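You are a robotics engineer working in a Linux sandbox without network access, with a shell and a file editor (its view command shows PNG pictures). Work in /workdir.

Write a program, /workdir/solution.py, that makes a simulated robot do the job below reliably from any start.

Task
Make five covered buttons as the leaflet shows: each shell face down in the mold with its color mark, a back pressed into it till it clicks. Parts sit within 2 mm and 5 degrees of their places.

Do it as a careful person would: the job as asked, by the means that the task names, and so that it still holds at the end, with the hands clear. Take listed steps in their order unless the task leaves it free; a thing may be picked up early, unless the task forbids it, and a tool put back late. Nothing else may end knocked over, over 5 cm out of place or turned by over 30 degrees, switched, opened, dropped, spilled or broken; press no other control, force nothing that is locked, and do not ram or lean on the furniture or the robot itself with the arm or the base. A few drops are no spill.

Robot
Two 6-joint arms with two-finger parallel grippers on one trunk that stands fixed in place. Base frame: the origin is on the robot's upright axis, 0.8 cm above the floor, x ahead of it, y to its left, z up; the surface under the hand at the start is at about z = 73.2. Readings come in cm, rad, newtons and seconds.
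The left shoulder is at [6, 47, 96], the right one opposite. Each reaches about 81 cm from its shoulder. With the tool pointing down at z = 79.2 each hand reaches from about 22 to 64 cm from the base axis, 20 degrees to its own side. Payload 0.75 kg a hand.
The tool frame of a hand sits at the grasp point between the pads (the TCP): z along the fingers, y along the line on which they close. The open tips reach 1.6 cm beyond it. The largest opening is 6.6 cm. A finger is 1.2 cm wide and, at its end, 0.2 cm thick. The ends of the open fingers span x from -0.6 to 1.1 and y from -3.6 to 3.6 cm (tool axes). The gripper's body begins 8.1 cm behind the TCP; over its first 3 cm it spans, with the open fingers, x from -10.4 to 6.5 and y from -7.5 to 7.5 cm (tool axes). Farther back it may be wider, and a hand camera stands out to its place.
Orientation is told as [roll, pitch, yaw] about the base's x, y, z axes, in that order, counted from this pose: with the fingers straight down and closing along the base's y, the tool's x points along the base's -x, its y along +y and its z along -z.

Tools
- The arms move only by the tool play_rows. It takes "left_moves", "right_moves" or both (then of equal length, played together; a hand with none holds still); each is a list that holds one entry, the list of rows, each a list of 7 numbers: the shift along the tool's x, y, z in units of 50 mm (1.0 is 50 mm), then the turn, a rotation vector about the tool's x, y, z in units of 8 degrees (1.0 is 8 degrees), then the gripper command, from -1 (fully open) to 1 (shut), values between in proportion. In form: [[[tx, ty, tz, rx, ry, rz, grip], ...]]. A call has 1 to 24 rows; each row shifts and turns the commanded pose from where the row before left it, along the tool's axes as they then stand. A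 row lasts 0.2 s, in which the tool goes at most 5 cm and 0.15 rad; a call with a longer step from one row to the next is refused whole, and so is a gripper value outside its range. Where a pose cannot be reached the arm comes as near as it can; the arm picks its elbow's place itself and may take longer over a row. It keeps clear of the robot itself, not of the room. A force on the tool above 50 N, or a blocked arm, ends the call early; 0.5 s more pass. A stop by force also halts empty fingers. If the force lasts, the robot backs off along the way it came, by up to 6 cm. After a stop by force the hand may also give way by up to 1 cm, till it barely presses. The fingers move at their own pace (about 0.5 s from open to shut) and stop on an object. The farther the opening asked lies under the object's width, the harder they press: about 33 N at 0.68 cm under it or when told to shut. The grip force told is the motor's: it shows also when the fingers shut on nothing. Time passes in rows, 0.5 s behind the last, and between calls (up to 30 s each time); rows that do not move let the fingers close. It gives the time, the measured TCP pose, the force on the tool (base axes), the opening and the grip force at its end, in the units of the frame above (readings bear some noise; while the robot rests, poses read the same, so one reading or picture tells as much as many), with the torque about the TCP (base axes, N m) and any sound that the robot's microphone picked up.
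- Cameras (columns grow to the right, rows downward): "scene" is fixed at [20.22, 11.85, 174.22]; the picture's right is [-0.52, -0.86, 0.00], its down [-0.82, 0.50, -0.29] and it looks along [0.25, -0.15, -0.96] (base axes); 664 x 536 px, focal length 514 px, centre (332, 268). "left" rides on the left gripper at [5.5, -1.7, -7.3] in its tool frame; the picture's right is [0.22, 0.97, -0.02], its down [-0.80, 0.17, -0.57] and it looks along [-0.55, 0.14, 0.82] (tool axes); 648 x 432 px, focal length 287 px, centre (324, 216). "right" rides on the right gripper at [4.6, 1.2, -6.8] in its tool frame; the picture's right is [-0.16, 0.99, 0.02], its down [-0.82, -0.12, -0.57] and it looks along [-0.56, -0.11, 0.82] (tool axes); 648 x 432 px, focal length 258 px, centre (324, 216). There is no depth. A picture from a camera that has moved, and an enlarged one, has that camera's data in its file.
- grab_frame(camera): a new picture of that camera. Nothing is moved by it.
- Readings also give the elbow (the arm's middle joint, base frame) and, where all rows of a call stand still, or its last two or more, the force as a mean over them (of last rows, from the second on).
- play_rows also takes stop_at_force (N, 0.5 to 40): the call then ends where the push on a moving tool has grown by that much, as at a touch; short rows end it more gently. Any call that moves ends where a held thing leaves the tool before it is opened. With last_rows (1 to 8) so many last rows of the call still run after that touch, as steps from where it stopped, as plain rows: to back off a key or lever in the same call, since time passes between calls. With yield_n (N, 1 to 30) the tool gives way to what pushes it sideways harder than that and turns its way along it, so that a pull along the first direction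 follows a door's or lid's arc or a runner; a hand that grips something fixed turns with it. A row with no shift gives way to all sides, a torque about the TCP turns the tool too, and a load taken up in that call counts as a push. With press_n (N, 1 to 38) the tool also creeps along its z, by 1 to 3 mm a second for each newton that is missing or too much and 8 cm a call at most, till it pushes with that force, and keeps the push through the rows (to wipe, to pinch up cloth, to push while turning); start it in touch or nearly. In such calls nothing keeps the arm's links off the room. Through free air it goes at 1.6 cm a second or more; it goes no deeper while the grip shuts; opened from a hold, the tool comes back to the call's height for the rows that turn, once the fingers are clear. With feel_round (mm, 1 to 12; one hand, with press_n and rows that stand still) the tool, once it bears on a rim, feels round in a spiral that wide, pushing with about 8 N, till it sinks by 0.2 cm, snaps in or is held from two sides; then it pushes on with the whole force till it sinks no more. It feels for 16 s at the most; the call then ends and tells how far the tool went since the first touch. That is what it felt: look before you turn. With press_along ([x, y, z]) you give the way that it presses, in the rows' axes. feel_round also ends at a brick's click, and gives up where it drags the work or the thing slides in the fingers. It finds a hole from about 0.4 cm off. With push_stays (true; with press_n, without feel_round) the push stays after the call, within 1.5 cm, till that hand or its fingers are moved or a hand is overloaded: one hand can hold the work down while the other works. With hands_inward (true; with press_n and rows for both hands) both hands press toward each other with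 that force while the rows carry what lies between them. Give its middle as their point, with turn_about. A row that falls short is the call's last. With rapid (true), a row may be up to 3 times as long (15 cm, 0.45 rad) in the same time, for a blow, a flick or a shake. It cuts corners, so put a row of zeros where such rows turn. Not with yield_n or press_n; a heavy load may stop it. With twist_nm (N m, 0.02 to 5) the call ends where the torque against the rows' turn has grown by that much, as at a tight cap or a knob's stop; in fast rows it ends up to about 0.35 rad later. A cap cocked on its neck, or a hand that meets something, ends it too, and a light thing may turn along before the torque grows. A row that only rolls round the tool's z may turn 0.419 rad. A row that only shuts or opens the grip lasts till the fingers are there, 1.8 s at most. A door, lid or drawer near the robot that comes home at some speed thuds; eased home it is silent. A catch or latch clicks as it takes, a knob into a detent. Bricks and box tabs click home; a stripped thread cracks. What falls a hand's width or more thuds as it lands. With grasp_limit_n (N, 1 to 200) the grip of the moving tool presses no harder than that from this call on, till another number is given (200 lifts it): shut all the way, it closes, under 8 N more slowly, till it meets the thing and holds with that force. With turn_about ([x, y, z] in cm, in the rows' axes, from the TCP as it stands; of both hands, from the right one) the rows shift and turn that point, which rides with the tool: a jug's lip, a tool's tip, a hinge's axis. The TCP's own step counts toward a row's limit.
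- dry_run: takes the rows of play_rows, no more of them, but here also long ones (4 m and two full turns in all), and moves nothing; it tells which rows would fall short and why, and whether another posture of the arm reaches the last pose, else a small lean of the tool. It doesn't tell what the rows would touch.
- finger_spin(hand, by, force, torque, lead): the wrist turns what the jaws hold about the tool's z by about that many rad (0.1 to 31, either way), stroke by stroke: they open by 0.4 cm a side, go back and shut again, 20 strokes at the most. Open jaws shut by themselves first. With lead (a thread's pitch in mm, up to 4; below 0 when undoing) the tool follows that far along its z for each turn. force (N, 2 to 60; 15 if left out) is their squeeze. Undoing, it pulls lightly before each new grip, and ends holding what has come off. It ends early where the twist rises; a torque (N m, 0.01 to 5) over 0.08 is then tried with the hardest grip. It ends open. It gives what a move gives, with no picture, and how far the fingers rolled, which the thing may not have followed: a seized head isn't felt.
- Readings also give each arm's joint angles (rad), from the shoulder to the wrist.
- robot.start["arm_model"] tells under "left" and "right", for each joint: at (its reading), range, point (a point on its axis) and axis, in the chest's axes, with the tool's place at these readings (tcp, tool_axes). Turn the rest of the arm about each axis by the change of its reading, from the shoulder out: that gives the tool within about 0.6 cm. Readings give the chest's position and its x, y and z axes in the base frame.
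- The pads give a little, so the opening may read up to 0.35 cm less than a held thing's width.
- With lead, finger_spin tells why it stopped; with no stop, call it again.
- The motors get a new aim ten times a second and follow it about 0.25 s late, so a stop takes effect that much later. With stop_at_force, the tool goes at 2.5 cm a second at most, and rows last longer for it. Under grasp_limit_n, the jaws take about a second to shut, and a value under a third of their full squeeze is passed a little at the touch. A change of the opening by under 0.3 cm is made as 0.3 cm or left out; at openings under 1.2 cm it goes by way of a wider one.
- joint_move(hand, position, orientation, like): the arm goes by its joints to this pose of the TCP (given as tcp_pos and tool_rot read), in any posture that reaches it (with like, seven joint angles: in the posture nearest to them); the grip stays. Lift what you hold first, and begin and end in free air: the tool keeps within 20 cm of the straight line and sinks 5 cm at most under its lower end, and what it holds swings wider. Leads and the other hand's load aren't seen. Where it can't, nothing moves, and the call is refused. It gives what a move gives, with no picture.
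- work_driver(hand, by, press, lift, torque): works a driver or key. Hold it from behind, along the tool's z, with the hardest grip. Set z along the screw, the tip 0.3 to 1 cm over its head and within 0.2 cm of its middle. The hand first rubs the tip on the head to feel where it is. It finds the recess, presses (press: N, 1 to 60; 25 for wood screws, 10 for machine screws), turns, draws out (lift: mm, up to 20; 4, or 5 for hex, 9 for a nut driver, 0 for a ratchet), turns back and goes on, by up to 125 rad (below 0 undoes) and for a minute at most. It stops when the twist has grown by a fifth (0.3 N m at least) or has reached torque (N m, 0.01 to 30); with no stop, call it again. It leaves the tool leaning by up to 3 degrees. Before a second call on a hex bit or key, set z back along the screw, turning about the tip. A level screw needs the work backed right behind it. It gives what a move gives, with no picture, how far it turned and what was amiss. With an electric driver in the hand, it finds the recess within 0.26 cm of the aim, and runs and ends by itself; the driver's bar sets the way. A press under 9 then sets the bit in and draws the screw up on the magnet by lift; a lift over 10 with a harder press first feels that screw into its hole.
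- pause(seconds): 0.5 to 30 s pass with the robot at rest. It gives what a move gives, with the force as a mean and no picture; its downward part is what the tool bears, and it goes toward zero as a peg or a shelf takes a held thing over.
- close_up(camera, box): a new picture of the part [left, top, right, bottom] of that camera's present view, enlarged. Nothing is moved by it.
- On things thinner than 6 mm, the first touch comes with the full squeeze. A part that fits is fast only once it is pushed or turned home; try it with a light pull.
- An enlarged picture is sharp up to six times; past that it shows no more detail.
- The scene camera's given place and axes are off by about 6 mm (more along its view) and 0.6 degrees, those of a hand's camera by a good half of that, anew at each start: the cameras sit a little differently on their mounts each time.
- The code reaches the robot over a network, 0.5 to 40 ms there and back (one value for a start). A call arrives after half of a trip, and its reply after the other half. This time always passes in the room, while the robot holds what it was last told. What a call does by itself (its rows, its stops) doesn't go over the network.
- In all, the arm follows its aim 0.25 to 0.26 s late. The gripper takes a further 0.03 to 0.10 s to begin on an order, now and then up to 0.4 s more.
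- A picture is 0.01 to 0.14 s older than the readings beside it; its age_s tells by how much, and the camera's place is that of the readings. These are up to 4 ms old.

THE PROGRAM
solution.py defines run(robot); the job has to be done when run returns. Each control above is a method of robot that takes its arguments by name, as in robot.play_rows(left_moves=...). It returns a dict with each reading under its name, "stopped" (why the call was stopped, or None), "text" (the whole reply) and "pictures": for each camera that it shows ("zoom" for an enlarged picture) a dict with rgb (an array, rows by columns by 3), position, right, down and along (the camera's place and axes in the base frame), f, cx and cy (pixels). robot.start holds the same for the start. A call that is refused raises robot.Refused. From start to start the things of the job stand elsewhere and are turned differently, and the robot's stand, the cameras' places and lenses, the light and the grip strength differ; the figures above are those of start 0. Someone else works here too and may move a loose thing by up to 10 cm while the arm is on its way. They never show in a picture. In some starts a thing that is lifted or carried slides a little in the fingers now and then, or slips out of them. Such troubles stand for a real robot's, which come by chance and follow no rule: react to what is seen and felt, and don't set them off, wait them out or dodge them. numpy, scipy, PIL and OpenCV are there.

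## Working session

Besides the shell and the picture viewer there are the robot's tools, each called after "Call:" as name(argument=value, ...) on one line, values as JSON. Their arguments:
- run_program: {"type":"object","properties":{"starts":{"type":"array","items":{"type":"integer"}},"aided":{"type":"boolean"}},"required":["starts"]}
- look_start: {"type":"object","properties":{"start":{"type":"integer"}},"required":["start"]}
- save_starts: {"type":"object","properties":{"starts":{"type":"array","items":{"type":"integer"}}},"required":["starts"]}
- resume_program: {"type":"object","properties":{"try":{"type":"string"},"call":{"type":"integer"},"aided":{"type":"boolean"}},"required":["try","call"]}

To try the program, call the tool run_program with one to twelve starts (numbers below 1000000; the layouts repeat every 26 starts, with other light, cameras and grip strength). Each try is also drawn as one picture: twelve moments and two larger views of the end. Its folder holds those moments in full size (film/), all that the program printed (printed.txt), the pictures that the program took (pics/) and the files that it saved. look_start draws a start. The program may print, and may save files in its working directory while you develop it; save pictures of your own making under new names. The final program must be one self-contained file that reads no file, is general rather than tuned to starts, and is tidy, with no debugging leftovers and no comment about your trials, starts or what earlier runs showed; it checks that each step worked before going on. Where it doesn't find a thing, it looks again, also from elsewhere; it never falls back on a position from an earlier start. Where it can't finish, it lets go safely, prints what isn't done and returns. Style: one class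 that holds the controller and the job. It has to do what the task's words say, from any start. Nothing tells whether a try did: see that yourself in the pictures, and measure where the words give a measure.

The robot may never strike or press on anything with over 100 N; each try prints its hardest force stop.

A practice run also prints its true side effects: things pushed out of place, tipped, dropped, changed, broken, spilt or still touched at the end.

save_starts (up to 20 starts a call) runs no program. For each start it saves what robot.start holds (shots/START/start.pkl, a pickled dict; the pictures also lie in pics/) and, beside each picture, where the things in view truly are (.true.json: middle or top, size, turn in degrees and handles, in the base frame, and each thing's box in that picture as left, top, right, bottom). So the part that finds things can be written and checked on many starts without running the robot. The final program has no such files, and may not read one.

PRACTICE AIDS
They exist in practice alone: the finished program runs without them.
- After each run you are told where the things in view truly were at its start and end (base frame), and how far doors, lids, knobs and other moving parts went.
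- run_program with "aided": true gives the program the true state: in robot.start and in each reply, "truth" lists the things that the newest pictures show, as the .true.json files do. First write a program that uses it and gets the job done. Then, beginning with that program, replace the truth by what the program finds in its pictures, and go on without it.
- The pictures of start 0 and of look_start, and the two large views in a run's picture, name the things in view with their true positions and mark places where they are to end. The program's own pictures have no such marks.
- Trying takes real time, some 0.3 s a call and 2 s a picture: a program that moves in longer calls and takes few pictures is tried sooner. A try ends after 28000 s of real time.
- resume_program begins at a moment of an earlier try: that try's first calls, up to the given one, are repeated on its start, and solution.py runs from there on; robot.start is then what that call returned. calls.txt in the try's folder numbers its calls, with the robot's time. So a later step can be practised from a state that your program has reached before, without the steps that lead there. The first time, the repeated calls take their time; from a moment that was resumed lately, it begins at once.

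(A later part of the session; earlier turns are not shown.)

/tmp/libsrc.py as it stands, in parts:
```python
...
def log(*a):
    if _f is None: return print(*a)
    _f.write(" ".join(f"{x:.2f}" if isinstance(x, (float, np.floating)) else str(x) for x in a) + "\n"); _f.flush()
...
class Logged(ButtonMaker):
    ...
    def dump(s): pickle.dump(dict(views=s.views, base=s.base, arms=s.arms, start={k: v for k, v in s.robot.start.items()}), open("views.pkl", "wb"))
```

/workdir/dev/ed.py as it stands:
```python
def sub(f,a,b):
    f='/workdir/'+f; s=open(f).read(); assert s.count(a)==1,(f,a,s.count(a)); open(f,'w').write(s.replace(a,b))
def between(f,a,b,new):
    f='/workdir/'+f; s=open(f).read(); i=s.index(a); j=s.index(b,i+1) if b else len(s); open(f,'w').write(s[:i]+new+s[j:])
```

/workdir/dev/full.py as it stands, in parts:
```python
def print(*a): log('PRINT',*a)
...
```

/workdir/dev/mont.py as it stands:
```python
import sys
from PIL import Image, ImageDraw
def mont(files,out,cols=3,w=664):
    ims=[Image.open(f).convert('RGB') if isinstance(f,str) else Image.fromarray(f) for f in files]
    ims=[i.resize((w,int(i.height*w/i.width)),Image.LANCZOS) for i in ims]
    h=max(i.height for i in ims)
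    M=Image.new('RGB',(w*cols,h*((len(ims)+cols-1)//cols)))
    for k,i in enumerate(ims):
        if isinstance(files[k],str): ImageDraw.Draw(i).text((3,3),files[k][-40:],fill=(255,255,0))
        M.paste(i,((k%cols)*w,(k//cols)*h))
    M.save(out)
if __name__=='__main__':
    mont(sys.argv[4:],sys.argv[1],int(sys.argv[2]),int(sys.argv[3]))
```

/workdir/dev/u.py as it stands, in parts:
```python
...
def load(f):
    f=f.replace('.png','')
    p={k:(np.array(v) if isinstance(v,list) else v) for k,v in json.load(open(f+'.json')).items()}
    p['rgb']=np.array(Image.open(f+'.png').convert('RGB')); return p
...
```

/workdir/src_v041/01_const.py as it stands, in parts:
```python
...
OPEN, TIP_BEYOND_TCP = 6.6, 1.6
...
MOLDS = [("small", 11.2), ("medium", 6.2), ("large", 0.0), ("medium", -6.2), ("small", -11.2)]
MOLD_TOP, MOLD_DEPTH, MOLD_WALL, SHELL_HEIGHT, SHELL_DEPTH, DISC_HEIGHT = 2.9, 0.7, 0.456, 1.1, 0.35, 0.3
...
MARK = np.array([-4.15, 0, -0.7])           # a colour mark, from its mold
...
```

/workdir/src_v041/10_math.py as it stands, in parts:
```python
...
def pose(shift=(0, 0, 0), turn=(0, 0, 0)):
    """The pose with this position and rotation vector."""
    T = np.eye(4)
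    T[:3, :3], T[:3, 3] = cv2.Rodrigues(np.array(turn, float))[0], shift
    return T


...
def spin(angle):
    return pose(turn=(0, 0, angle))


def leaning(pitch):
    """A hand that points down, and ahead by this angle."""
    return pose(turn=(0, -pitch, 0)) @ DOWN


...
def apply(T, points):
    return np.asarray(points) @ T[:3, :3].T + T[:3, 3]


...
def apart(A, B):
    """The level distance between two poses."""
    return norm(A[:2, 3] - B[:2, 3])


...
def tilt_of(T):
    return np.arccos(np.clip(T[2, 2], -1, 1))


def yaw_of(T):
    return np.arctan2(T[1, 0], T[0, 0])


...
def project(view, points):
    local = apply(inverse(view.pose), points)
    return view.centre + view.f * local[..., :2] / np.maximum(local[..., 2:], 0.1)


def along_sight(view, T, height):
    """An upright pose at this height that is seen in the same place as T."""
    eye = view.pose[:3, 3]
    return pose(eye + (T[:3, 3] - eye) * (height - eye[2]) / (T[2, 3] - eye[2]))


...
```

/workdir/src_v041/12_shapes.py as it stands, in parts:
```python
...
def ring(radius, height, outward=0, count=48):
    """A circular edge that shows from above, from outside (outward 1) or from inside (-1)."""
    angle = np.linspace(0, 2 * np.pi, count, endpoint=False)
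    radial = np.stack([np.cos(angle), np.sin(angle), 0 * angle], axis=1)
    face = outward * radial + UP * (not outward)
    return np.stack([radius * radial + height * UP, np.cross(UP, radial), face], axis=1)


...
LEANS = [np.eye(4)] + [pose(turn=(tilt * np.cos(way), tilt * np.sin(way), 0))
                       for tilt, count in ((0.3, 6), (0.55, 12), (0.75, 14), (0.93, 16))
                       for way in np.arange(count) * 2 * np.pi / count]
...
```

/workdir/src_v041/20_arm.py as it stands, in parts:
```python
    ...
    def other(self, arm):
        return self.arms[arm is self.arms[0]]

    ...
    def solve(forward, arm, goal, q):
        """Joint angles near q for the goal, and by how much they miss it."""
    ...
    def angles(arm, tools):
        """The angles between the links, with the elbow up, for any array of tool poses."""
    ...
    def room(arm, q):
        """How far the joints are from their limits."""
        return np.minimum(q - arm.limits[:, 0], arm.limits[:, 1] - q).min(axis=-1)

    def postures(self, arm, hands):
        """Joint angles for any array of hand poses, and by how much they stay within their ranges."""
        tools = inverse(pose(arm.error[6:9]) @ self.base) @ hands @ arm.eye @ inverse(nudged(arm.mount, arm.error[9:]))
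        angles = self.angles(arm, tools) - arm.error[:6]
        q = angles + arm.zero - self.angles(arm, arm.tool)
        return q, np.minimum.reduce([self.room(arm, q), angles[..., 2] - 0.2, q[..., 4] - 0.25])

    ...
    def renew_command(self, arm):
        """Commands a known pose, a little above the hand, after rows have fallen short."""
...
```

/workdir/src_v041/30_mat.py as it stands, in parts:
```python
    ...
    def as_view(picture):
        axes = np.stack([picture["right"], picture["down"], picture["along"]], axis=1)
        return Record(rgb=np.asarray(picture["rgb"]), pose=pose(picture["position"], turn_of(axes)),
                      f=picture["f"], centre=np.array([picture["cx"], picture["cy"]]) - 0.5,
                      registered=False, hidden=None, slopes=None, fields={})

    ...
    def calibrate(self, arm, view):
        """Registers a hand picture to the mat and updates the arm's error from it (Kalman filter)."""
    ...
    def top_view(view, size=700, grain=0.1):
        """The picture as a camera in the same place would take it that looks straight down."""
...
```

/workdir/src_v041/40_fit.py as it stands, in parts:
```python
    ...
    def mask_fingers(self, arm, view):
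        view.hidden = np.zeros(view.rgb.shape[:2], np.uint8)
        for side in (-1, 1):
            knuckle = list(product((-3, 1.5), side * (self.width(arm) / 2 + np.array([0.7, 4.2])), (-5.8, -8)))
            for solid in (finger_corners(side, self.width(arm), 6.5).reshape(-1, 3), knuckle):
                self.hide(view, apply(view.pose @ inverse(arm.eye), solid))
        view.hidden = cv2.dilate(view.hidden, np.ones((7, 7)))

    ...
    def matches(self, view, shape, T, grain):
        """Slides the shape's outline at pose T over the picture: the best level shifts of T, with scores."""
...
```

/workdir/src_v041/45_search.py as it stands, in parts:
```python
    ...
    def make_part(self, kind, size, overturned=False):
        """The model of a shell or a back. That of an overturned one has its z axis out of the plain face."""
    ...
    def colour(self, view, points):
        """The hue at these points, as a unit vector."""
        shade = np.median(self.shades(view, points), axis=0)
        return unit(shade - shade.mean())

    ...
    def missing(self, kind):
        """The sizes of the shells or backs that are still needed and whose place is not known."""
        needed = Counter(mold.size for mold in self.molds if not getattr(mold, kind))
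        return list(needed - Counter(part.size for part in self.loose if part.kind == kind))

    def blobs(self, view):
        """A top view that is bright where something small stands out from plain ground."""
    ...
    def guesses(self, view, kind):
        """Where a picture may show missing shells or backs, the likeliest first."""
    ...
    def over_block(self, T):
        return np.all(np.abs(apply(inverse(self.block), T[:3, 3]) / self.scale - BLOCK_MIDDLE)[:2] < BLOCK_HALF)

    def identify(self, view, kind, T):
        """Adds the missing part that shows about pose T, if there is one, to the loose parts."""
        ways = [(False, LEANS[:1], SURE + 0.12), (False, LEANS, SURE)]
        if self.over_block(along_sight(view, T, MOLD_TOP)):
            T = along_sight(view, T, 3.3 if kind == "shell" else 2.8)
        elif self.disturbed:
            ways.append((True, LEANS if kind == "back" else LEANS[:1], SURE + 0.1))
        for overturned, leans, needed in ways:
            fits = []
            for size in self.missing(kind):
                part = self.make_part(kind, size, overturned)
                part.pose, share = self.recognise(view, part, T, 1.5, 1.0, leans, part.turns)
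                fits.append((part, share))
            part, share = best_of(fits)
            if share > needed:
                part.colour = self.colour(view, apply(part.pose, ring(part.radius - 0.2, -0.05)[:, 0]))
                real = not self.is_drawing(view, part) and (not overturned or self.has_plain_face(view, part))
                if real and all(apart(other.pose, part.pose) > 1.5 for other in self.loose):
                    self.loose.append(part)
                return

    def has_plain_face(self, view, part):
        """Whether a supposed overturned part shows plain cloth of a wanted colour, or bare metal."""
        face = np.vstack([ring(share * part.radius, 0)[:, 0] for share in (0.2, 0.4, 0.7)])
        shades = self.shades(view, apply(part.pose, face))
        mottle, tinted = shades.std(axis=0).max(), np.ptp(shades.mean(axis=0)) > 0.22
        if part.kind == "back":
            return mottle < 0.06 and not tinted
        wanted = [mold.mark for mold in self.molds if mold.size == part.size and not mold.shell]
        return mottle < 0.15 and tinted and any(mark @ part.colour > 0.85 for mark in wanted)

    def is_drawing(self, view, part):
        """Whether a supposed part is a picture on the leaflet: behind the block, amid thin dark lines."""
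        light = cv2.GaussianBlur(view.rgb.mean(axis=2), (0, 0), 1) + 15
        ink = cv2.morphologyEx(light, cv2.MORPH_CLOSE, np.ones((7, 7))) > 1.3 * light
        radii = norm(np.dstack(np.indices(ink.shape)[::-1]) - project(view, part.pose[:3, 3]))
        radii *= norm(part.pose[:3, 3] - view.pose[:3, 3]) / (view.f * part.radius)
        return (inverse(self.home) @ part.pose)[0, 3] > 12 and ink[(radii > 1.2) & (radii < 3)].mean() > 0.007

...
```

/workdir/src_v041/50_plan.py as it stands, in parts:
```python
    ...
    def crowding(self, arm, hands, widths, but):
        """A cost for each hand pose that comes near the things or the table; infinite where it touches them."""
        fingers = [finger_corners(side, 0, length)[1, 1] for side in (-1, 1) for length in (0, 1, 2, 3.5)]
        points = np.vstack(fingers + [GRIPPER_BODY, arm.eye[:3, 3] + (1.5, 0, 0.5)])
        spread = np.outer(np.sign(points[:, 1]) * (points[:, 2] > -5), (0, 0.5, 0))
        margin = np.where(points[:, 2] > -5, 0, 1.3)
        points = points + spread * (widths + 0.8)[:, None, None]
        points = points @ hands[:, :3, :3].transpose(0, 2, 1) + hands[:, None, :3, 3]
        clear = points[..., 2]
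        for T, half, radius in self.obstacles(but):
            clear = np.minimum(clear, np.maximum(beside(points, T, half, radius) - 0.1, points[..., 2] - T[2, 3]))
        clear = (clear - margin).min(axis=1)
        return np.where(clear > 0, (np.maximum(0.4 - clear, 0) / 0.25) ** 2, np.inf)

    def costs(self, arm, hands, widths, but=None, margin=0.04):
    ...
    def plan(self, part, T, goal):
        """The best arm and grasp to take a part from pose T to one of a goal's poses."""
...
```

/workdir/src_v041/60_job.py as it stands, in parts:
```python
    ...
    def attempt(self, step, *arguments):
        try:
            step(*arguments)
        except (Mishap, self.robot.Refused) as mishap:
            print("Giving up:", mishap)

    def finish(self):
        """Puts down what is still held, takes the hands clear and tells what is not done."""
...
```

View /tmp/m.png

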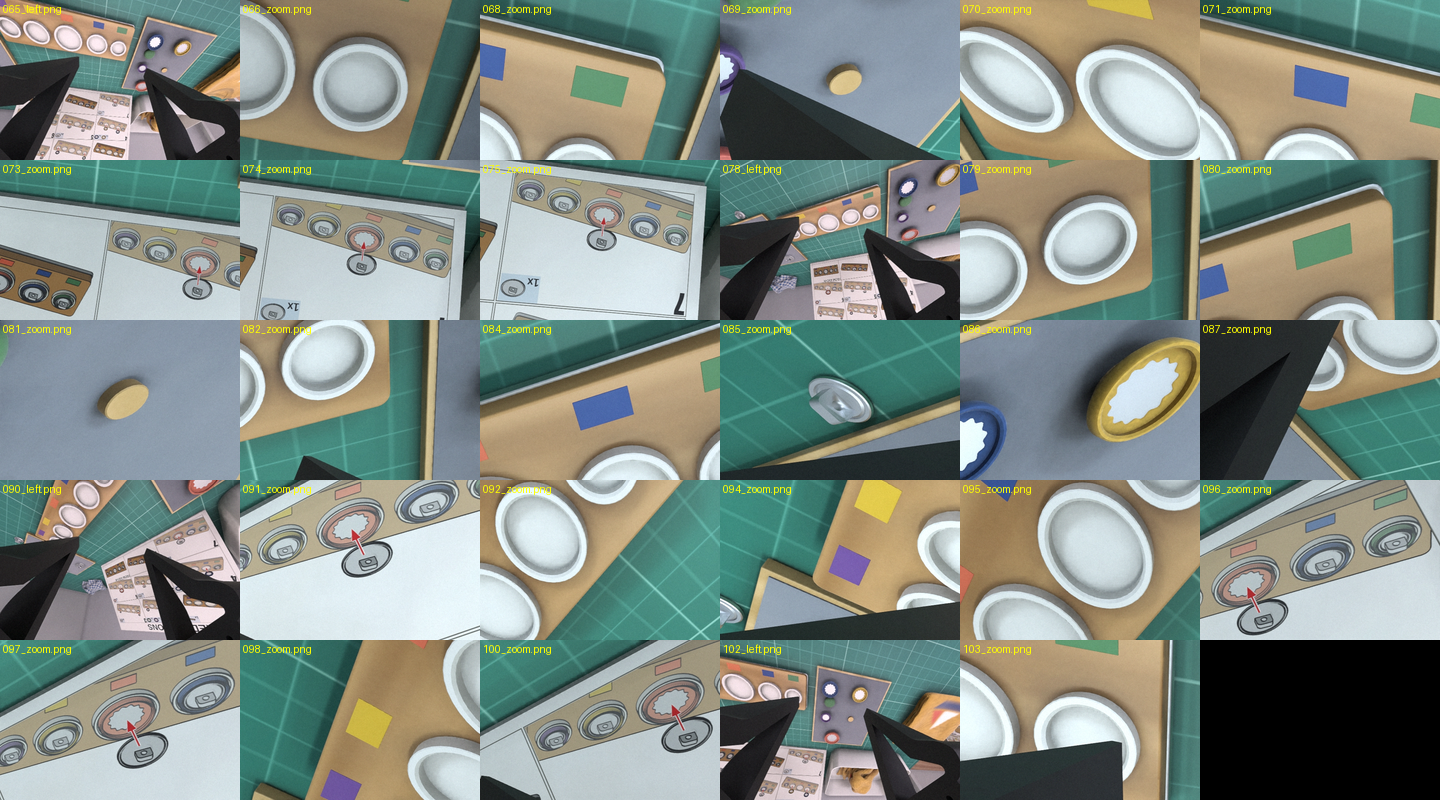

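```bash
cd /workdir && cat runs/041_start224/pics/065_left.json; cat dev/t_cand3.py; cat > dev/t_224.py <<'E'
from lib import *
D=pickle.load(open('/workdir/runs/042_start224/views.pkl','rb'))
class O(Off):
    def joints(b,arm,tool=None):
        q=b.angles(arm,tool)+arm.zero-b.angles(arm,arm.tool); return b.solve(b.forward,arm,tool,q)[0]
    def width(b,arm): return 6.6
b=O(1.05); b.base=D['base']; b.arms=D['arms']
b.block=b.home=pose(apply(b.base,(53.6,-.6,74))*(1,1,0)+(0,0,2.9*1.05))@spin(yaw_of(b.base)+np.radians(-3))
b.molds=[Record(size=s,along=a,mark=None,shell=None,back=None) for s,a in MOLDS]
b.disturbed=True; b.last_seen=None; b.missing=lambda k:['small']
true=pose(apply(b.base,(55.2,20.2,74))*(1,1,0)+(0,0,1.9))
fs=sorted(glob.glob('/workdir/runs/041_start224/pics/*_left.png'),key=lambda f:int(os.path.basename(f).split('_')[0]))
fs=[f for f in fs if 64<int(os.path.basename(f).split('_')[0])<260]
def view_of(f):
    j=json.load(open(f[:-3]+'json')); j['rgb']=np.array(Image.open(f).convert('RGB')); v=b.as_view(j); b.calibrate(b.arms[0],v); b.mask_fingers(b.arms[0],v); return v
if _n=='__main__':
  ims=[]
  for f in fs:
    v=view_of(f); top=b.top_view(v); bl=b.blobs(v); c=project(top,true[:3,3]).astype(int)
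    if not (0<c).all() or not (c<700).all() or not top.seen[c[1],c[0]]: continue
    G=b.guesses(v,'shell'); r=[i for i,T in enumerate(G) if apart(along_sight(v,T,1.9),true)<1.5]
    below=pose((*v.pose[:2,3],2.3)); sc=[[round(s,2) for T,s in b.matches(top,b.make_part('shell','small',o).rings,below,.1) if apart(along_sight(v,T,1.9),true)<1.5] for o in (False,True)]
    print(f[-12:],v.registered,len(G),r,'blob %.2f'%bl[c[1],c[0]],sc)
    ims+=[top.rgb,cv2.cvtColor(np.clip(bl*255,0,255).astype(np.uint8),cv2.COLOR_GRAY2RGB)]
  mont(ims[:6],'/tmp/m.png',3,460)
E
cd dev && python3 t_224.py
```

```text
{"position": [42.04, 9.31, 101.18], "right": [-0.1282, 0.9916, 0.0161], "down": [0.7136, 0.0809, 0.6959], "along": [0.6887, 0.1007, -0.718], "f": 270.5, "cx": 324.0, "cy": 216.0, "age_s": 0.103}import pickle,numpy as np
out=pickle.load(open('/tmp/cand.pkl','rb'))
def ev(f,kind):
    R=[];S=[]
    for d,n,k,P,G in out:
        if k!=kind or not len(P): continue
        s=f(G); tried=[]; false=0; rank=np.full(len(P),30); sc=np.zeros(len(P))
        for i in np.argsort(-s):
            if all(np.hypot(*(G[i,:2]-t))>1.8 for t in tried):
                tried.append(G[i,:2]); dd=np.hypot(*(P[:,:2]-G[i,:2]).T)
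                if dd.min()<1.6 and rank[dd.argmin()]==30: rank[dd.argmin()]=false; sc[dd.argmin()]=s[i]
                else: false+=1
                if false>20: break
        R+=list(rank); S+=list(sc)
    R=np.array(R); return f'n{len(R)} >0:{(R>0).sum()} >2:{(R>2).sum()} >5:{(R>5).sum()} >15:{(R>15).sum()} s{np.round(np.percentile(S,[2,5,50]),2)}'
for v in (3,):
    for a,b in ((.15,0),(.25,0),(.15,.05),(.2,.1),(.1,.1)):
        f=lambda G:np.maximum(G[:,2]-a,0)*(G[:,5+v]+b)
        print(v,a,b,ev(f,'back'),'|',ev(f,'shell'))Traceback (most recent call last):
  File "/workdir/dev/t_224.py", line 16, in <module>
    if _n=='__main__':
       ^^
NameError: name '_n' is not defined
```

View /tmp/m.png

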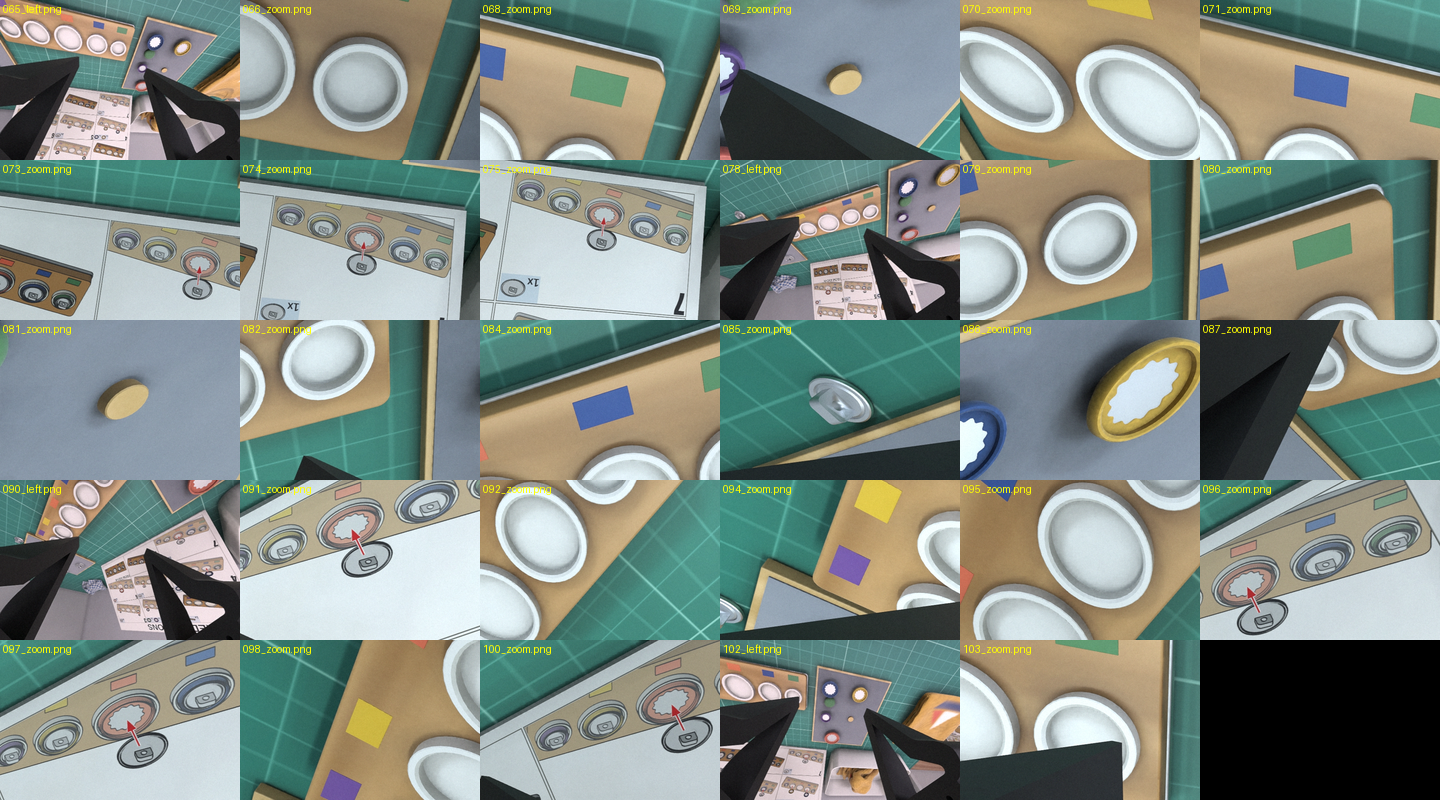

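```bash
cd /workdir/dev && sed -i "s/if _n=='__main__'/if __name__=='__main__'/" t_224.py && python3 t_224.py
```

```text
065_left.png True 152 [] blob 0.40 [[], [np.float32(0.63)]]
078_left.png True 118 [] blob 0.40 [[np.float32(0.44)], [np.float32(0.58)]]
102_left.png True 102 [] blob 0.41 [[np.float32(0.45)], [np.float32(0.62)]]
114_left.png True 39 [] blob 0.11 [[], [np.float32(0.5)]]
155_left.png True 90 [] blob 0.28 [[np.float32(0.47)], [np.float32(0.59)]]
227_left.png True 137 [] blob 0.39 [[np.float32(0.5)], []]
238_left.png True 93 [] blob 0.41 [[np.float32(0.45)], [np.float32(0.56)]]
249_left.png True 84 [] blob 0.30 [[np.float32(0.45)], [np.float32(0.52)]]
```

View /tmp/m.png

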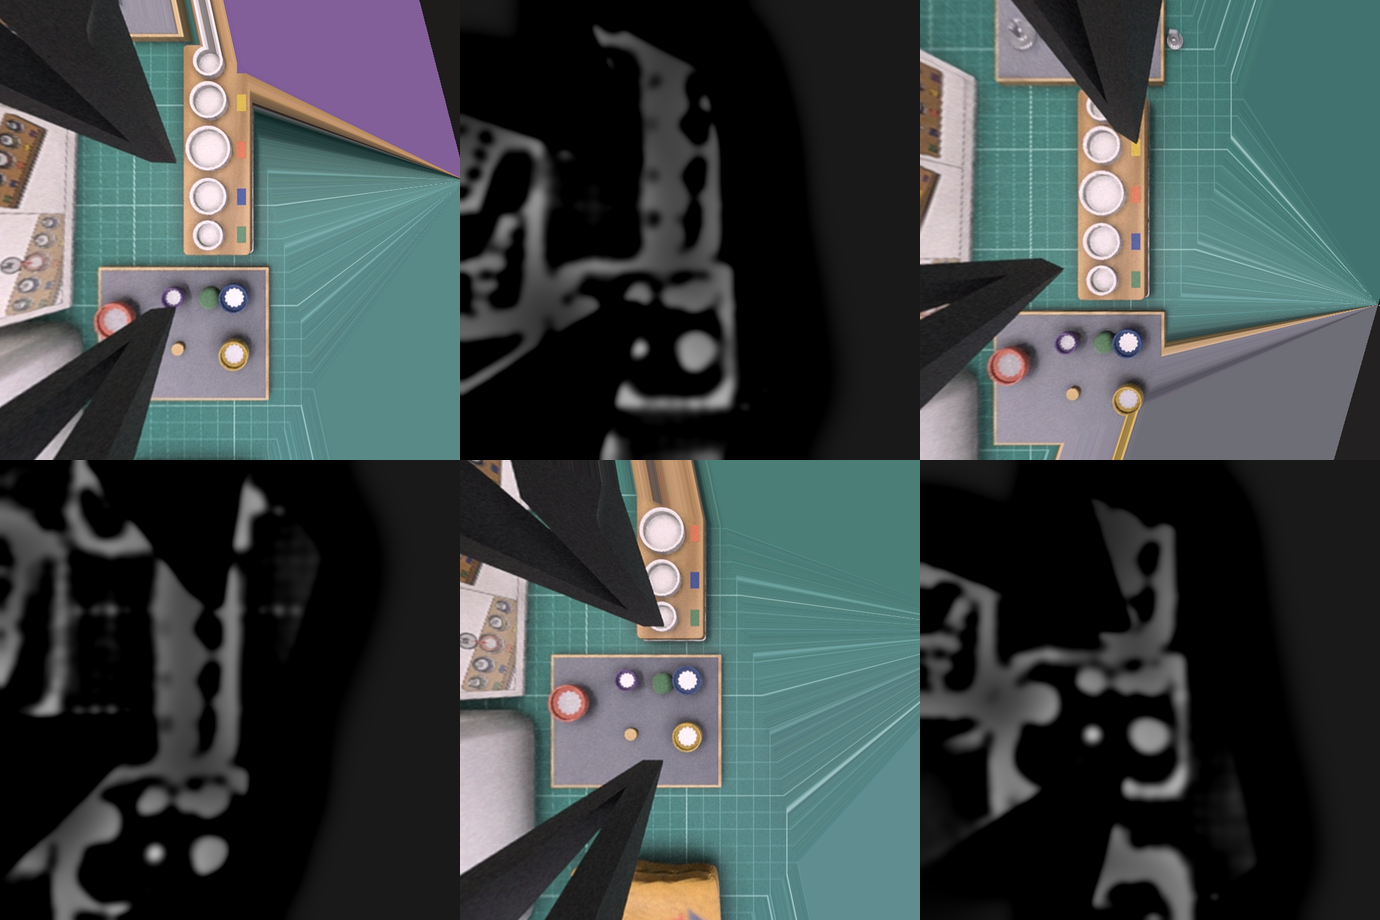

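```bash
cd /workdir/dev && cat > t_224b.py <<'E'
from t_224 import *
b.loose=[]; b.mishaps=1; b.bad_spots=[]
for a in b.arms: a.balked=[]
for m in b.molds:
    if m.size!='large' and m.along<11: m.shell=b.make_part('shell',m.size); m.back=b.make_part('back',m.size)
def at(x,y,z): return pose(apply(b.base,(x,y,74))*(1,1,0)+(0,0,z))
if __name__=='__main__':
  arm=b.arms[0]; print(arm.limits, arm.error)
  for x,y in ((61.8,2.7),(60,2.7)):
    T=at(x,y,.9)
    for pitch in (.5,.6,.7,.8,.9,1.,1.1,1.2):
        H=np.array([T@spin(k)@leaning(pitch) for k in np.radians(np.arange(0,360,5))]); q,room=b.postures(arm,H); i=room.argmax()
        print(x,pitch,i*5,round(room[i],3),q[i],b.crowding(arm,H[i:i+1],np.array([5.]),None))
  for kind,size in (('shell','large'),('shell','small'),('back','large')):
    p=b.make_part(kind,size); print(kind,size)
    for y in range(-12,13,3):
        row=''
        for x in range(59,70):
            T=at(x,y,p.foot); c=b.plan(p,T,Record(poses=T[None],costs=np.zeros(1),margin=.04)).cost; row+=' %4.0f'%c
        print('%3d'%y,row)
E
python3 t_224b.py
```

```text
[[-3.05  3.05]
 [-1.82  1.22]
 [ 0.03  3.11]
 [-3.05  3.05]
 [-1.83  2.2 ]
 [-3.05  3.05]] [ 0.02  0.01 -0.01 -0.04  0.01  0.05  0.25  0.04 -1.07 -0.07 -0.01 -0.18  0.    0.   -0.  ]
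61.8 0.5 0 -0.185 [ 0.75  1.38  0.21 -0.31  1.17  0.73] [0.]
61.8 0.6 325 0.028 [ 0.66  1.19  0.63  0.03  0.71 -0.04] [inf]
61.8 0.7 325 0.11 [ 0.66  1.11  0.84  0.02  0.48 -0.04] [inf]
61.8 0.8 310 0.127 [ 0.59  1.09  0.93  0.64  0.4  -0.84] [inf]
61.8 0.9 305 0.128 [ 0.56  1.09  0.99  1.07  0.39 -1.34] [inf]
61.8 1.0 345 0.127 [ 0.77  1.09  1.06 -1.42  0.38  1.66] [inf]
61.8 1.1 305 0.121 [ 0.54  1.1   1.12  1.89  0.42 -2.16] [inf]
61.8 1.2 330 0.137 [ 0.69  1.08  1.25 -2.79  0.39  2.84] [inf]
60 0.5 325 0.01 [ 0.68  1.21  0.56  0.02  0.87 -0.02] [inf]
60 0.6 325 0.117 [ 0.68  1.1   0.81  0.01  0.62 -0.01] [inf]
60 0.7 330 0.171 [ 0.7   1.05  0.97 -0.17  0.43  0.24] [inf]
60 0.8 305 0.17 [ 0.59  1.05  1.02  0.8   0.42 -1.07] [inf]
60 0.9 300 0.16 [ 0.55  1.06  1.06  1.18  0.44 -1.51] [inf]
60 1.0 300 0.159 [ 0.54  1.06  1.13  1.54  0.44 -1.87] [inf]
60 1.1 305 0.169 [ 0.56  1.05  1.23  2.03  0.42 -2.3 ] [inf]
60 1.2 330 0.176 [ 0.72  1.05  1.33 -2.77  0.44  2.84] [inf]
shell large
-12     2    3    2    1    2    3    4    5    7    8   14
 -9     5    4    5    4    5    8    7   14  inf  inf  inf
 -6     9    9    7   12  inf  inf  inf  inf  inf  inf  inf
 -3   inf  inf  inf  inf  inf  inf  inf  inf  inf  inf  inf
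  0   inf  inf  inf  inf  inf  inf  inf  inf  inf  inf  inf
  3   inf  inf  inf  inf  inf  inf  inf  inf  inf  inf  inf
  6    10    7    6    5    6  inf  inf  inf  inf  inf  inf
  9     8    3    2    2    3    4    6    8   13   18  inf
 12     2    1    1    1    2    2    2    4    5    7    9
shell small
-12     2    1    1    1    2    3    4    5    7    8   14
 -9     5    4    3    4    5    8    7   14  inf  inf  inf
 -6     8    7    7   12  inf  inf  inf  inf  inf  inf  inf
 -3   inf  inf  inf  inf  inf  inf  inf  inf  inf  inf  inf
  0   inf  inf  inf  inf  inf  inf  inf  inf  inf  inf  inf
  3   inf  inf   10  inf  inf  inf  inf  inf  inf  inf  inf
  6    10    7    4    5    6  inf  inf  inf  inf  inf  inf
  9     8    3    2    2    3    4    6    8   13   18  inf
 12     4    1    1    1    2    2    2    4    5    7    9
back large
-12     3    4    5    7   12  inf  inf  inf  inf  inf  inf
 -9     6    7    9  inf  inf  inf  inf  inf  inf  inf  inf
 -6    11  inf  inf  inf  inf  inf  inf  inf  inf  inf  inf
 -3   inf  inf  inf  inf  inf  inf  inf  inf  inf  inf  inf
  0   inf  inf  inf  inf  inf  inf  inf  inf  inf  inf  inf
  3   inf  inf  inf  inf  inf  inf  inf  inf  inf  inf  inf
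  6   inf    9   17  inf  inf  inf  inf  inf  inf  inf  inf
  9    10    4    5    7   10  inf  inf  inf  inf  inf  inf
 12   inf    3    3    3    5    6    9   10  inf  inf  inf
```

```bash
cd /workdir && diff -rq src src_v041; grep -n "def guesses" -A18 src/45_search.py; grep -n "crowding" src/*.py; grep -n "BALKED" src/01_const.py
```

```text
177:    def guesses(self, view, kind):
178-        """Where a picture may show missing shells or backs, the likeliest first."""
179-        top, blobs, found = self.top_view(view), self.blobs(view), []
180-        below = pose((*view.pose[:2, 3], 2.3 if kind == "shell" else 1.0))
181-        leans = [lean for lean in LEANS if lean[1, 2] < 1e-6 and not 0 < tilt_of(lean) < 0.4]
182-        for part, lean in product([self.make_part(kind, size) for size in self.missing(kind)], leans):
183-            for T, score in self.matches(top, part.rings, below @ lean, 0.1):
184-                cell = tuple(project(top, T[:3, 3])[::-1].astype(int))
185-                on_block = self.disturbed and self.over_block(along_sight(view, T, MOLD_TOP))
186-                score = (score - 0.1) * (0.55 * top.seen[cell] if on_block else blobs[cell])
187-                where_lost = self.last_seen is not None and apart(T, self.last_seen) < 6
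188-                if score > 0.18 - 0.06 * where_lost:
189-                    found.append((pose(T[:3, 3]), score + 0.12 * where_lost))
190-        return [T for T, _ in sorted(found, key=lambda guess: -guess[1])]
191-
192-    def scan(self, arm, kind):
193-        """Adds the missing shells or backs that the hand's camera shows to the loose parts."""
194-        view, tried = self.look(arm), []
195-        for T in self.guesses(view, kind):
src/50_plan.py:51:    def crowding(self, arm, hands, widths, but):
src/50_plan.py:66:        """Strain and crowding together, for any array of hand poses."""
src/50_plan.py:69:        cost[fair] += self.crowding(arm, hands[fair], np.broadcast_to(widths, cost.shape)[fair], but)
src/50_plan.py:150:        while self.crowding(arm, raised(above, -1.2)[None], np.array([OPEN]), part)[0] == np.inf:
44:BALKED = 10                                 # and a posture in which a step has failed
```

```bash
cd /workdir && python3 - <<'E'
import sys; sys.path.insert(0,'dev')
from ed import *
sub('src/45_search.py','''        leans = [lean for lean in LEANS if lean[1, 2] < 1e-6 and not 0 < tilt_of(lean) < 0.4]
        for part, lean in product([self.make_part(kind, size) for size in self.missing(kind)], leans):
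            for T, score in self.matches(top, part.rings, below @ lean, 0.1):
                cell = tuple(project(top, T[:3, 3])[::-1].astype(int))
                on_block = self.disturbed and self.over_block(along_sight(view, T, MOLD_TOP))
                score = (score - 0.1) * (0.55 * top.seen[cell] if on_block else blobs[cell])
                where_lost = self.last_seen is not None and apart(T, self.last_seen) < 6
''','''        ways = [(False, lean) for lean in LEANS if lean[1, 2] < 1e-6 and not 0 < tilt_of(lean) < 0.4]
        for size, (overturned, lean) in product(self.missing(kind), ways + [(True, LEANS[0])] * self.disturbed):
            part = self.make_part(kind, size, overturned)
            for T, score in self.matches(top, part.rings, below @ lean, 0.1):
                cell = tuple(project(top, T[:3, 3])[::-1].astype(int))
                weight = blobs[cell]
                if self.disturbed and self.over_block(along_sight(view, T, MOLD_TOP)):
                    weight = 0.55 * top.seen[cell] * (not overturned)
                elif overturned:
                    weight = (weight + 0.4 * (kind == "shell")) * top.seen[cell] * self.has_plain_face(view, part, T)
                score = (score - 0.1) * weight
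                where_lost = self.last_seen is not None and apart(T, self.last_seen) < 6
''')
sub('src/45_search.py','''                real = not self.is_drawing(view, part) and (not overturned or self.has_plain_face(view, part))
                if real and all(apart(other.pose, part.pose) > 1.5 for other in self.loose):
''','''                false = self.is_drawing(view, part) or overturned and not self.has_plain_face(view, part, part.pose)
                if not false and all(apart(other.pose, part.pose) > 1.5 for other in self.loose):
''')
between('src/45_search.py','    def has_plain_face','    def is_drawing','''    def has_plain_face(self, view, part, T):
        """Whether a supposed overturned part at pose T shows plain cloth of a wanted colour, or bare metal."""
        face = apply(T, np.vstack([ring(share * part.radius, 0)[:, 0] for share in (0.2, 0.4, 0.7)]))
        shades = self.shades(view, face)
        mottle, tinted = shades.std(axis=0).max(), np.ptp(shades.mean(axis=0)) > 0.22
        if part.kind == "back":
            return mottle < 0.06 and not tinted
        wanted = [mold.mark for mold in self.molds if mold.size == part.size and not mold.shell]
        return mottle < 0.15 and tinted and any(mark @ self.colour(view, face) > 0.85 for mark in wanted)

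''')
sub('src/50_plan.py','''        clear = (clear - margin).min(axis=1)
        return np.where(clear > 0, (np.maximum(0.4 - clear, 0) / 0.25) ** 2, np.inf)
''','''        least, clear = (clear - margin / 5).min(axis=1), (clear - margin).min(axis=1)
        return np.where(least > 0, (np.maximum(0.4 - clear, 0) / 0.25) ** 2 + CRAMPED * (clear < 0), np.inf)
''')
sub('src/50_plan.py','np.array([OPEN]), part)[0] == np.inf:','np.array([OPEN]), part)[0] > CRAMPED:')
sub('src/01_const.py','''BALKED = 10                                 # and a posture in which a step has failed
''','''BALKED = 10                                 # a posture in which a step has failed,
CRAMPED = 200                               # and, as a last resort, the gripper's body close by something
''')
E
cd dev && python3 - <<'E'
import re
s=open('t_224.py').read()
s=s.replace("if __name__=='__main__':","v0=view_of('/workdir/runs/041_start224/pics/039_left.png')\nfor m in b.molds: m.mark=b.colour(v0,apply(b.block,ring(.3,0)[:,0]+(MARK+(0,m.along,0))*b.scale))\nif __name__=='__main__':")
s=s.replace("    print(f[-12:]","    p=b.make_part('shell','small',True); face=apply(true,np.vstack([ring(k*p.radius,0)[:,0] for k in (.2,.4,.7)])); sh=b.shades(v,face); print('   mottle %.2f tint %.2f hue %.2f'%(sh.std(axis=0).max(),np.ptp(sh.mean(axis=0)),b.molds[0].mark@b.colour(v,face)),b.molds[0].mark,b.colour(v,face))\n    print(f[-12:]")
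open('t_224.py','w').write(s)
E
python3 t_224.py; python3 t_224b.py | tail -30
```

```text
   mottle 0.14 tint 0.23 hue 1.00 [-0.51  0.81 -0.29] [-0.45  0.81 -0.36]
065_left.png True 152 [] blob 0.40 [[], [np.float32(0.63)]]
   mottle 0.14 tint 0.23 hue 1.00 [-0.51  0.81 -0.29] [-0.45  0.81 -0.36]
078_left.png True 118 [] blob 0.40 [[np.float32(0.44)], [np.float32(0.58)]]
   mottle 0.16 tint 0.24 hue 1.00 [-0.51  0.81 -0.29] [-0.45  0.81 -0.36]
102_left.png True 102 [] blob 0.41 [[np.float32(0.45)], [np.float32(0.62)]]
   mottle 0.13 tint 0.23 hue 1.00 [-0.51  0.81 -0.29] [-0.52  0.8  -0.28]
114_left.png True 39 [] blob 0.11 [[], [np.float32(0.5)]]
   mottle 0.11 tint 0.23 hue 0.99 [-0.51  0.81 -0.29] [-0.43  0.82 -0.38]
155_left.png True 91 [0] blob 0.28 [[np.float32(0.47)], [np.float32(0.59)]]
   mottle 0.15 tint 0.24 hue 0.99 [-0.51  0.81 -0.29] [-0.43  0.82 -0.38]
227_left.png True 137 [] blob 0.39 [[np.float32(0.5)], []]
   mottle 0.15 tint 0.25 hue 1.00 [-0.51  0.81 -0.29] [-0.46  0.81 -0.36]
238_left.png True 94 [0] blob 0.41 [[np.float32(0.45)], [np.float32(0.56)]]
   mottle 0.10 tint 0.24 hue 0.99 [-0.51  0.81 -0.29] [-0.43  0.82 -0.38]
249_left.png True 85 [3] blob 0.30 [[np.float32(0.45)], [np.float32(0.52)]]
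shell large
-12     2    3    2    1    2    3    4    5    7    8   14
 -9     5    4    5    4    5    8    7   14  220  435  inf
 -6     9    9    7   12  427  434  inf  inf  inf  inf  inf
 -3   inf  424  inf  inf  inf  inf  inf  inf  inf  inf  inf
  0   inf  inf  inf  inf  inf  inf  inf  inf  inf  inf  inf
  3   inf  inf  456  431  460  461  inf  inf  inf  inf  inf
  6    11    7    6    5    6  429  432  459  inf  inf  inf
  9     8    3    2    2    3    4    6    8   13   18  inf
 12     2    1    1    1    1    2    2    4    5    7   10
shell small
-12     2    1    1    1    2    3    4    5    7    8   14
 -9     5    4    3    4    5    8    7   14  220  435  inf
 -6     8    7    7   12  427  434  inf  inf  inf  inf  inf
 -3   inf  424  436  inf  inf  inf  inf  inf  inf  inf  inf
  0   inf  442  inf  inf  inf  inf  inf  inf  inf  inf  inf
  3   inf  214   10  431  460  461  inf  inf  inf  inf  inf
  6    11    7    4    5    6  429  432  459  inf  inf  inf
  9     8    3    2    2    3    4    6    8   13   18  inf
 12     4    1    1    1    1    2    2    4    5    7   10
back large
-12     3    4    5    7   12  229  439  inf  inf  inf  inf
 -9     6    7    9  437  inf  inf  inf  inf  inf  inf  inf
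 -6    11  427  inf  inf  inf  inf  inf  inf  inf  inf  inf
 -3   inf  inf  inf  inf  inf  inf  inf  inf  inf  inf  inf
  0   inf  inf  inf  inf  inf  inf  inf  inf  inf  inf  inf
  3   inf  445  inf  inf  inf  inf  inf  inf  inf  inf  inf
  6   inf    9   17  454  inf  inf  inf  inf  inf  inf  inf
  9    10    4    5    7   10  233  inf  inf  inf  inf  inf
 12   inf    3    3    3    5    6    9   10  223  234  259
```

```bash
cd /workdir && python3 - <<'E'
import sys; sys.path.insert(0,'dev')
from ed import *
sub('src/45_search.py','''        mottle, tinted = shades.std(axis=0).max(), np.ptp(shades.mean(axis=0)) > 0.22
        if part.kind == "back":
            return mottle < 0.06 and not tinted
''','''        mottle, tint = shades.std(axis=0).max(), np.ptp(shades.mean(axis=0))
        if part.kind == "back":
            return mottle < 0.06 and tint < 0.22
''')
sub('src/45_search.py','return mottle < 0.15 and tinted and any','return mottle < 0.25 and tint > 0.15 and any')
E
(cd dev && python3 t_224.py | grep -v mottle)
cat > dev/res224.py <<'E'
class Res(Full):
    def make_arm(b,name):
        a=super().make_arm(name); b.renew_command(a); return a
    def fill(b):
        if b.late:
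            for m in b.molds:
                if m.size!='large' and m.along<11: m.shell=b.make_part('shell',m.size); m.back=b.make_part('back',m.size); m.done=True
    def find_block(b):
        b.scale=1.05; b.fill(); super().find_block(); b.fill(); b.disturbed=True
def run(robot):
    b=Res(robot); b.late=robot.start['t']>500
    b.robot.start=pickle.load(open('/workdir/runs/042_start224/views.pkl','rb'))['start']
    try: b.attempt(b.work); b.finish()
    except Exception: log(traceback.format_exc())
    log('END',[(bool(m.shell),bool(m.back)) for m in b.molds]); b.dump()
E
sh dev/build.sh "dev/full.py dev/res224.py"; sed -n 58,66p runs/041_start224/calls.txt; awk '$2>1295 && $2<1310' runs/041_start224/calls.txt
```

```text
065_left.png True 153 [0] blob 0.40 [[], [np.float32(0.63)]]
078_left.png True 119 [0] blob 0.40 [[np.float32(0.44)], [np.float32(0.58)]]
102_left.png True 103 [0] blob 0.41 [[np.float32(0.45)], [np.float32(0.62)]]
114_left.png True 40 [14] blob 0.11 [[], [np.float32(0.5)]]
155_left.png True 91 [0] blob 0.28 [[np.float32(0.47)], [np.float32(0.59)]]
227_left.png True 137 [] blob 0.39 [[np.float32(0.5)], []]
238_left.png True 94 [0] blob 0.41 [[np.float32(0.45)], [np.float32(0.56)]]
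249_left.png True 85 [3] blob 0.30 [[np.float32(0.45)], [np.float32(0.52)]]
58 80.8 s close_up
59 82.0 s close_up
60 83.6 s close_up
61 85.1 s close_up
62 88.8 s play_rows
63 88.8 s grab_frame
64 90.2 s close_up
65 91.8 s close_up
66 92.8 s close_up
1032 1297.0 s play_rows
1033 1297.0 s grab_frame
1034 1297.6 s close_up
1035 1298.7 s close_up
1036 1299.6 s close_up
1037 1300.5 s close_up
1038 1301.4 s close_up
1039 1301.8 s close_up
1040 1302.5 s close_up
1041 1305.4 s play_rows
1042 1305.4 s grab_frame
1043 1306.1 s close_up
1044 1306.5 s close_up
1045 1306.8 s close_up
1046 1307.7 s close_up
1047 1308.0 s close_up
1048 1308.4 s close_up
1049 1308.8 s close_up
1050 1309.3 s close_up
```

Call:
resume_program(try="041_start224", call=62, aided=true)

```text
start 224: the program ran to its end; ended at 1914 s after 1559 calls; force stops 0; side effects: none; picture: runs/043_start224/film.png
truly, at the start (base frame, cm): mold block middle [52.8, -0.6, 76.4], turned -93.0 degrees; button shell middle [60.2, 27.3, 77.1], turned -93.0 degrees; button shell middle [51.4, 19.9, 77.1], turned -93.0 degrees; button shell middle [67.9, 22.2, 77.1], turned -93.0 degrees; button shell middle [51.8, 27.7, 77.1], turned -93.0 degrees; button shell middle [59.8, 19.5, 77.1], turned -93.0 degrees; small button back middle [43.1, -23.9, 75.5], turned 172.0 degrees; medium button back middle [53.6, -37.8, 76.1], turned -79.0 degrees; large button back middle [65.2, -25.0, 76.5], turned -108.0 degrees; medium button back middle [49.2, -21.2, 76.5], turned -83.0 degrees; small button back middle [62.6, -35.8, 76.5], turned -57.0 degrees; backs board middle [56.8, -27.4, 75.3], turned -93.0 degrees; shell board middle [59.7, 25.5, 75.7], turned -93.0 degrees
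truly, at the end (base frame, cm): mold block middle [52.7, -0.6, 76.4], turned -93.0 degrees; button shell middle [55.2, 20.2, 76.5], turned 94.0 degrees; button shell middle [53.9, 5.9, 77.7], turned -82.0 degrees; button shell middle [53.6, -0.6, 77.7], turned -130.0 degrees; button shell middle [53.2, -7.2, 77.7], turned -140.0 degrees; button shell middle [53.0, -12.4, 77.7], turned -159.0 degrees; small button back middle [53.0, -12.4, 78.6], turned -93.0 degrees; medium button back middle [53.2, -7.2, 78.6], turned 87.0 degrees; large button back middle [53.6, -0.6, 78.6], turned -93.0 degrees; medium button back middle [53.9, 5.9, 78.6], turned -91.0 degrees; small button back middle [62.6, -35.8, 76.5], turned -57.0 degrees; backs board middle [56.8, -27.4, 75.3], turned -93.0 degrees; shell board middle [59.7, 25.5, 75.7], turned -93.0 degrees; folded yellow t-shirt middle [59.8, 54.6, 78.0], turned -92.0 degrees
```

Call:
resume_program(try="041_start224", call=1032, aided=true)

```text
start 224: the program ran to its end; ended at 2271 s after 815 calls; force stops 0; side effects: none; picture: runs/044_start224/film.png
truly, at the start (base frame, cm): mold block middle [52.8, -0.6, 76.4], turned -93.0 degrees; button shell middle [60.2, 27.3, 77.1], turned -93.0 degrees; button shell middle [51.4, 19.9, 77.1], turned -93.0 degrees; button shell middle [67.9, 22.2, 77.1], turned -93.0 degrees; button shell middle [51.8, 27.7, 77.1], turned -93.0 degrees; button shell middle [59.8, 19.5, 77.1], turned -93.0 degrees; small button back middle [43.1, -23.9, 75.5], turned 172.0 degrees; medium button back middle [53.6, -37.8, 76.1], turned -79.0 degrees; large button back middle [65.2, -25.0, 76.5], turned -108.0 degrees; medium button back middle [49.2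, -21.2, 76.5], turned -83.0 degrees; small button back middle [62.6, -35.8, 76.5], turned -57.0 degrees; backs board middle [56.8, -27.4, 75.3], turned -93.0 degrees; shell board middle [59.7, 25.5, 75.7], turned -93.0 degrees
truly, at the end (base frame, cm): mold block middle [52.8, -0.6, 76.4], turned -93.0 degrees; button shell middle [54.2, 11.1, 77.7], turned 27.0 degrees; button shell middle [53.9, 5.9, 77.7], turned -85.0 degrees; button shell middle [53.5, -0.7, 77.7], turned -124.0 degrees; button shell middle [53.2, -7.2, 77.7], turned -149.0 degrees; button shell middle [52.9, -12.5, 77.7], turned -141.0 degrees; small button back middle [52.9, -12.5, 78.6], turned -93.0 degrees; medium button back middle [53.2, -7.2, 78.6], turned 88.0 degrees; large button back middle [53.5, -0.7, 78.6], turned -90.0 degrees; medium button back middle [53.9, 5.9, 78.8], turned -93.0 degrees; small button back middle [54.2, 11.1, 78.6], turned 88.0 degrees; backs board middle [56.8, -27.4, 75.3], turned -93.0 degrees; shell board middle [59.7, 25.5, 75.7], turned -93.0 degrees; folded yellow t-shirt middle [59.8, 54.6, 78.0], turned -92.0 degrees
```

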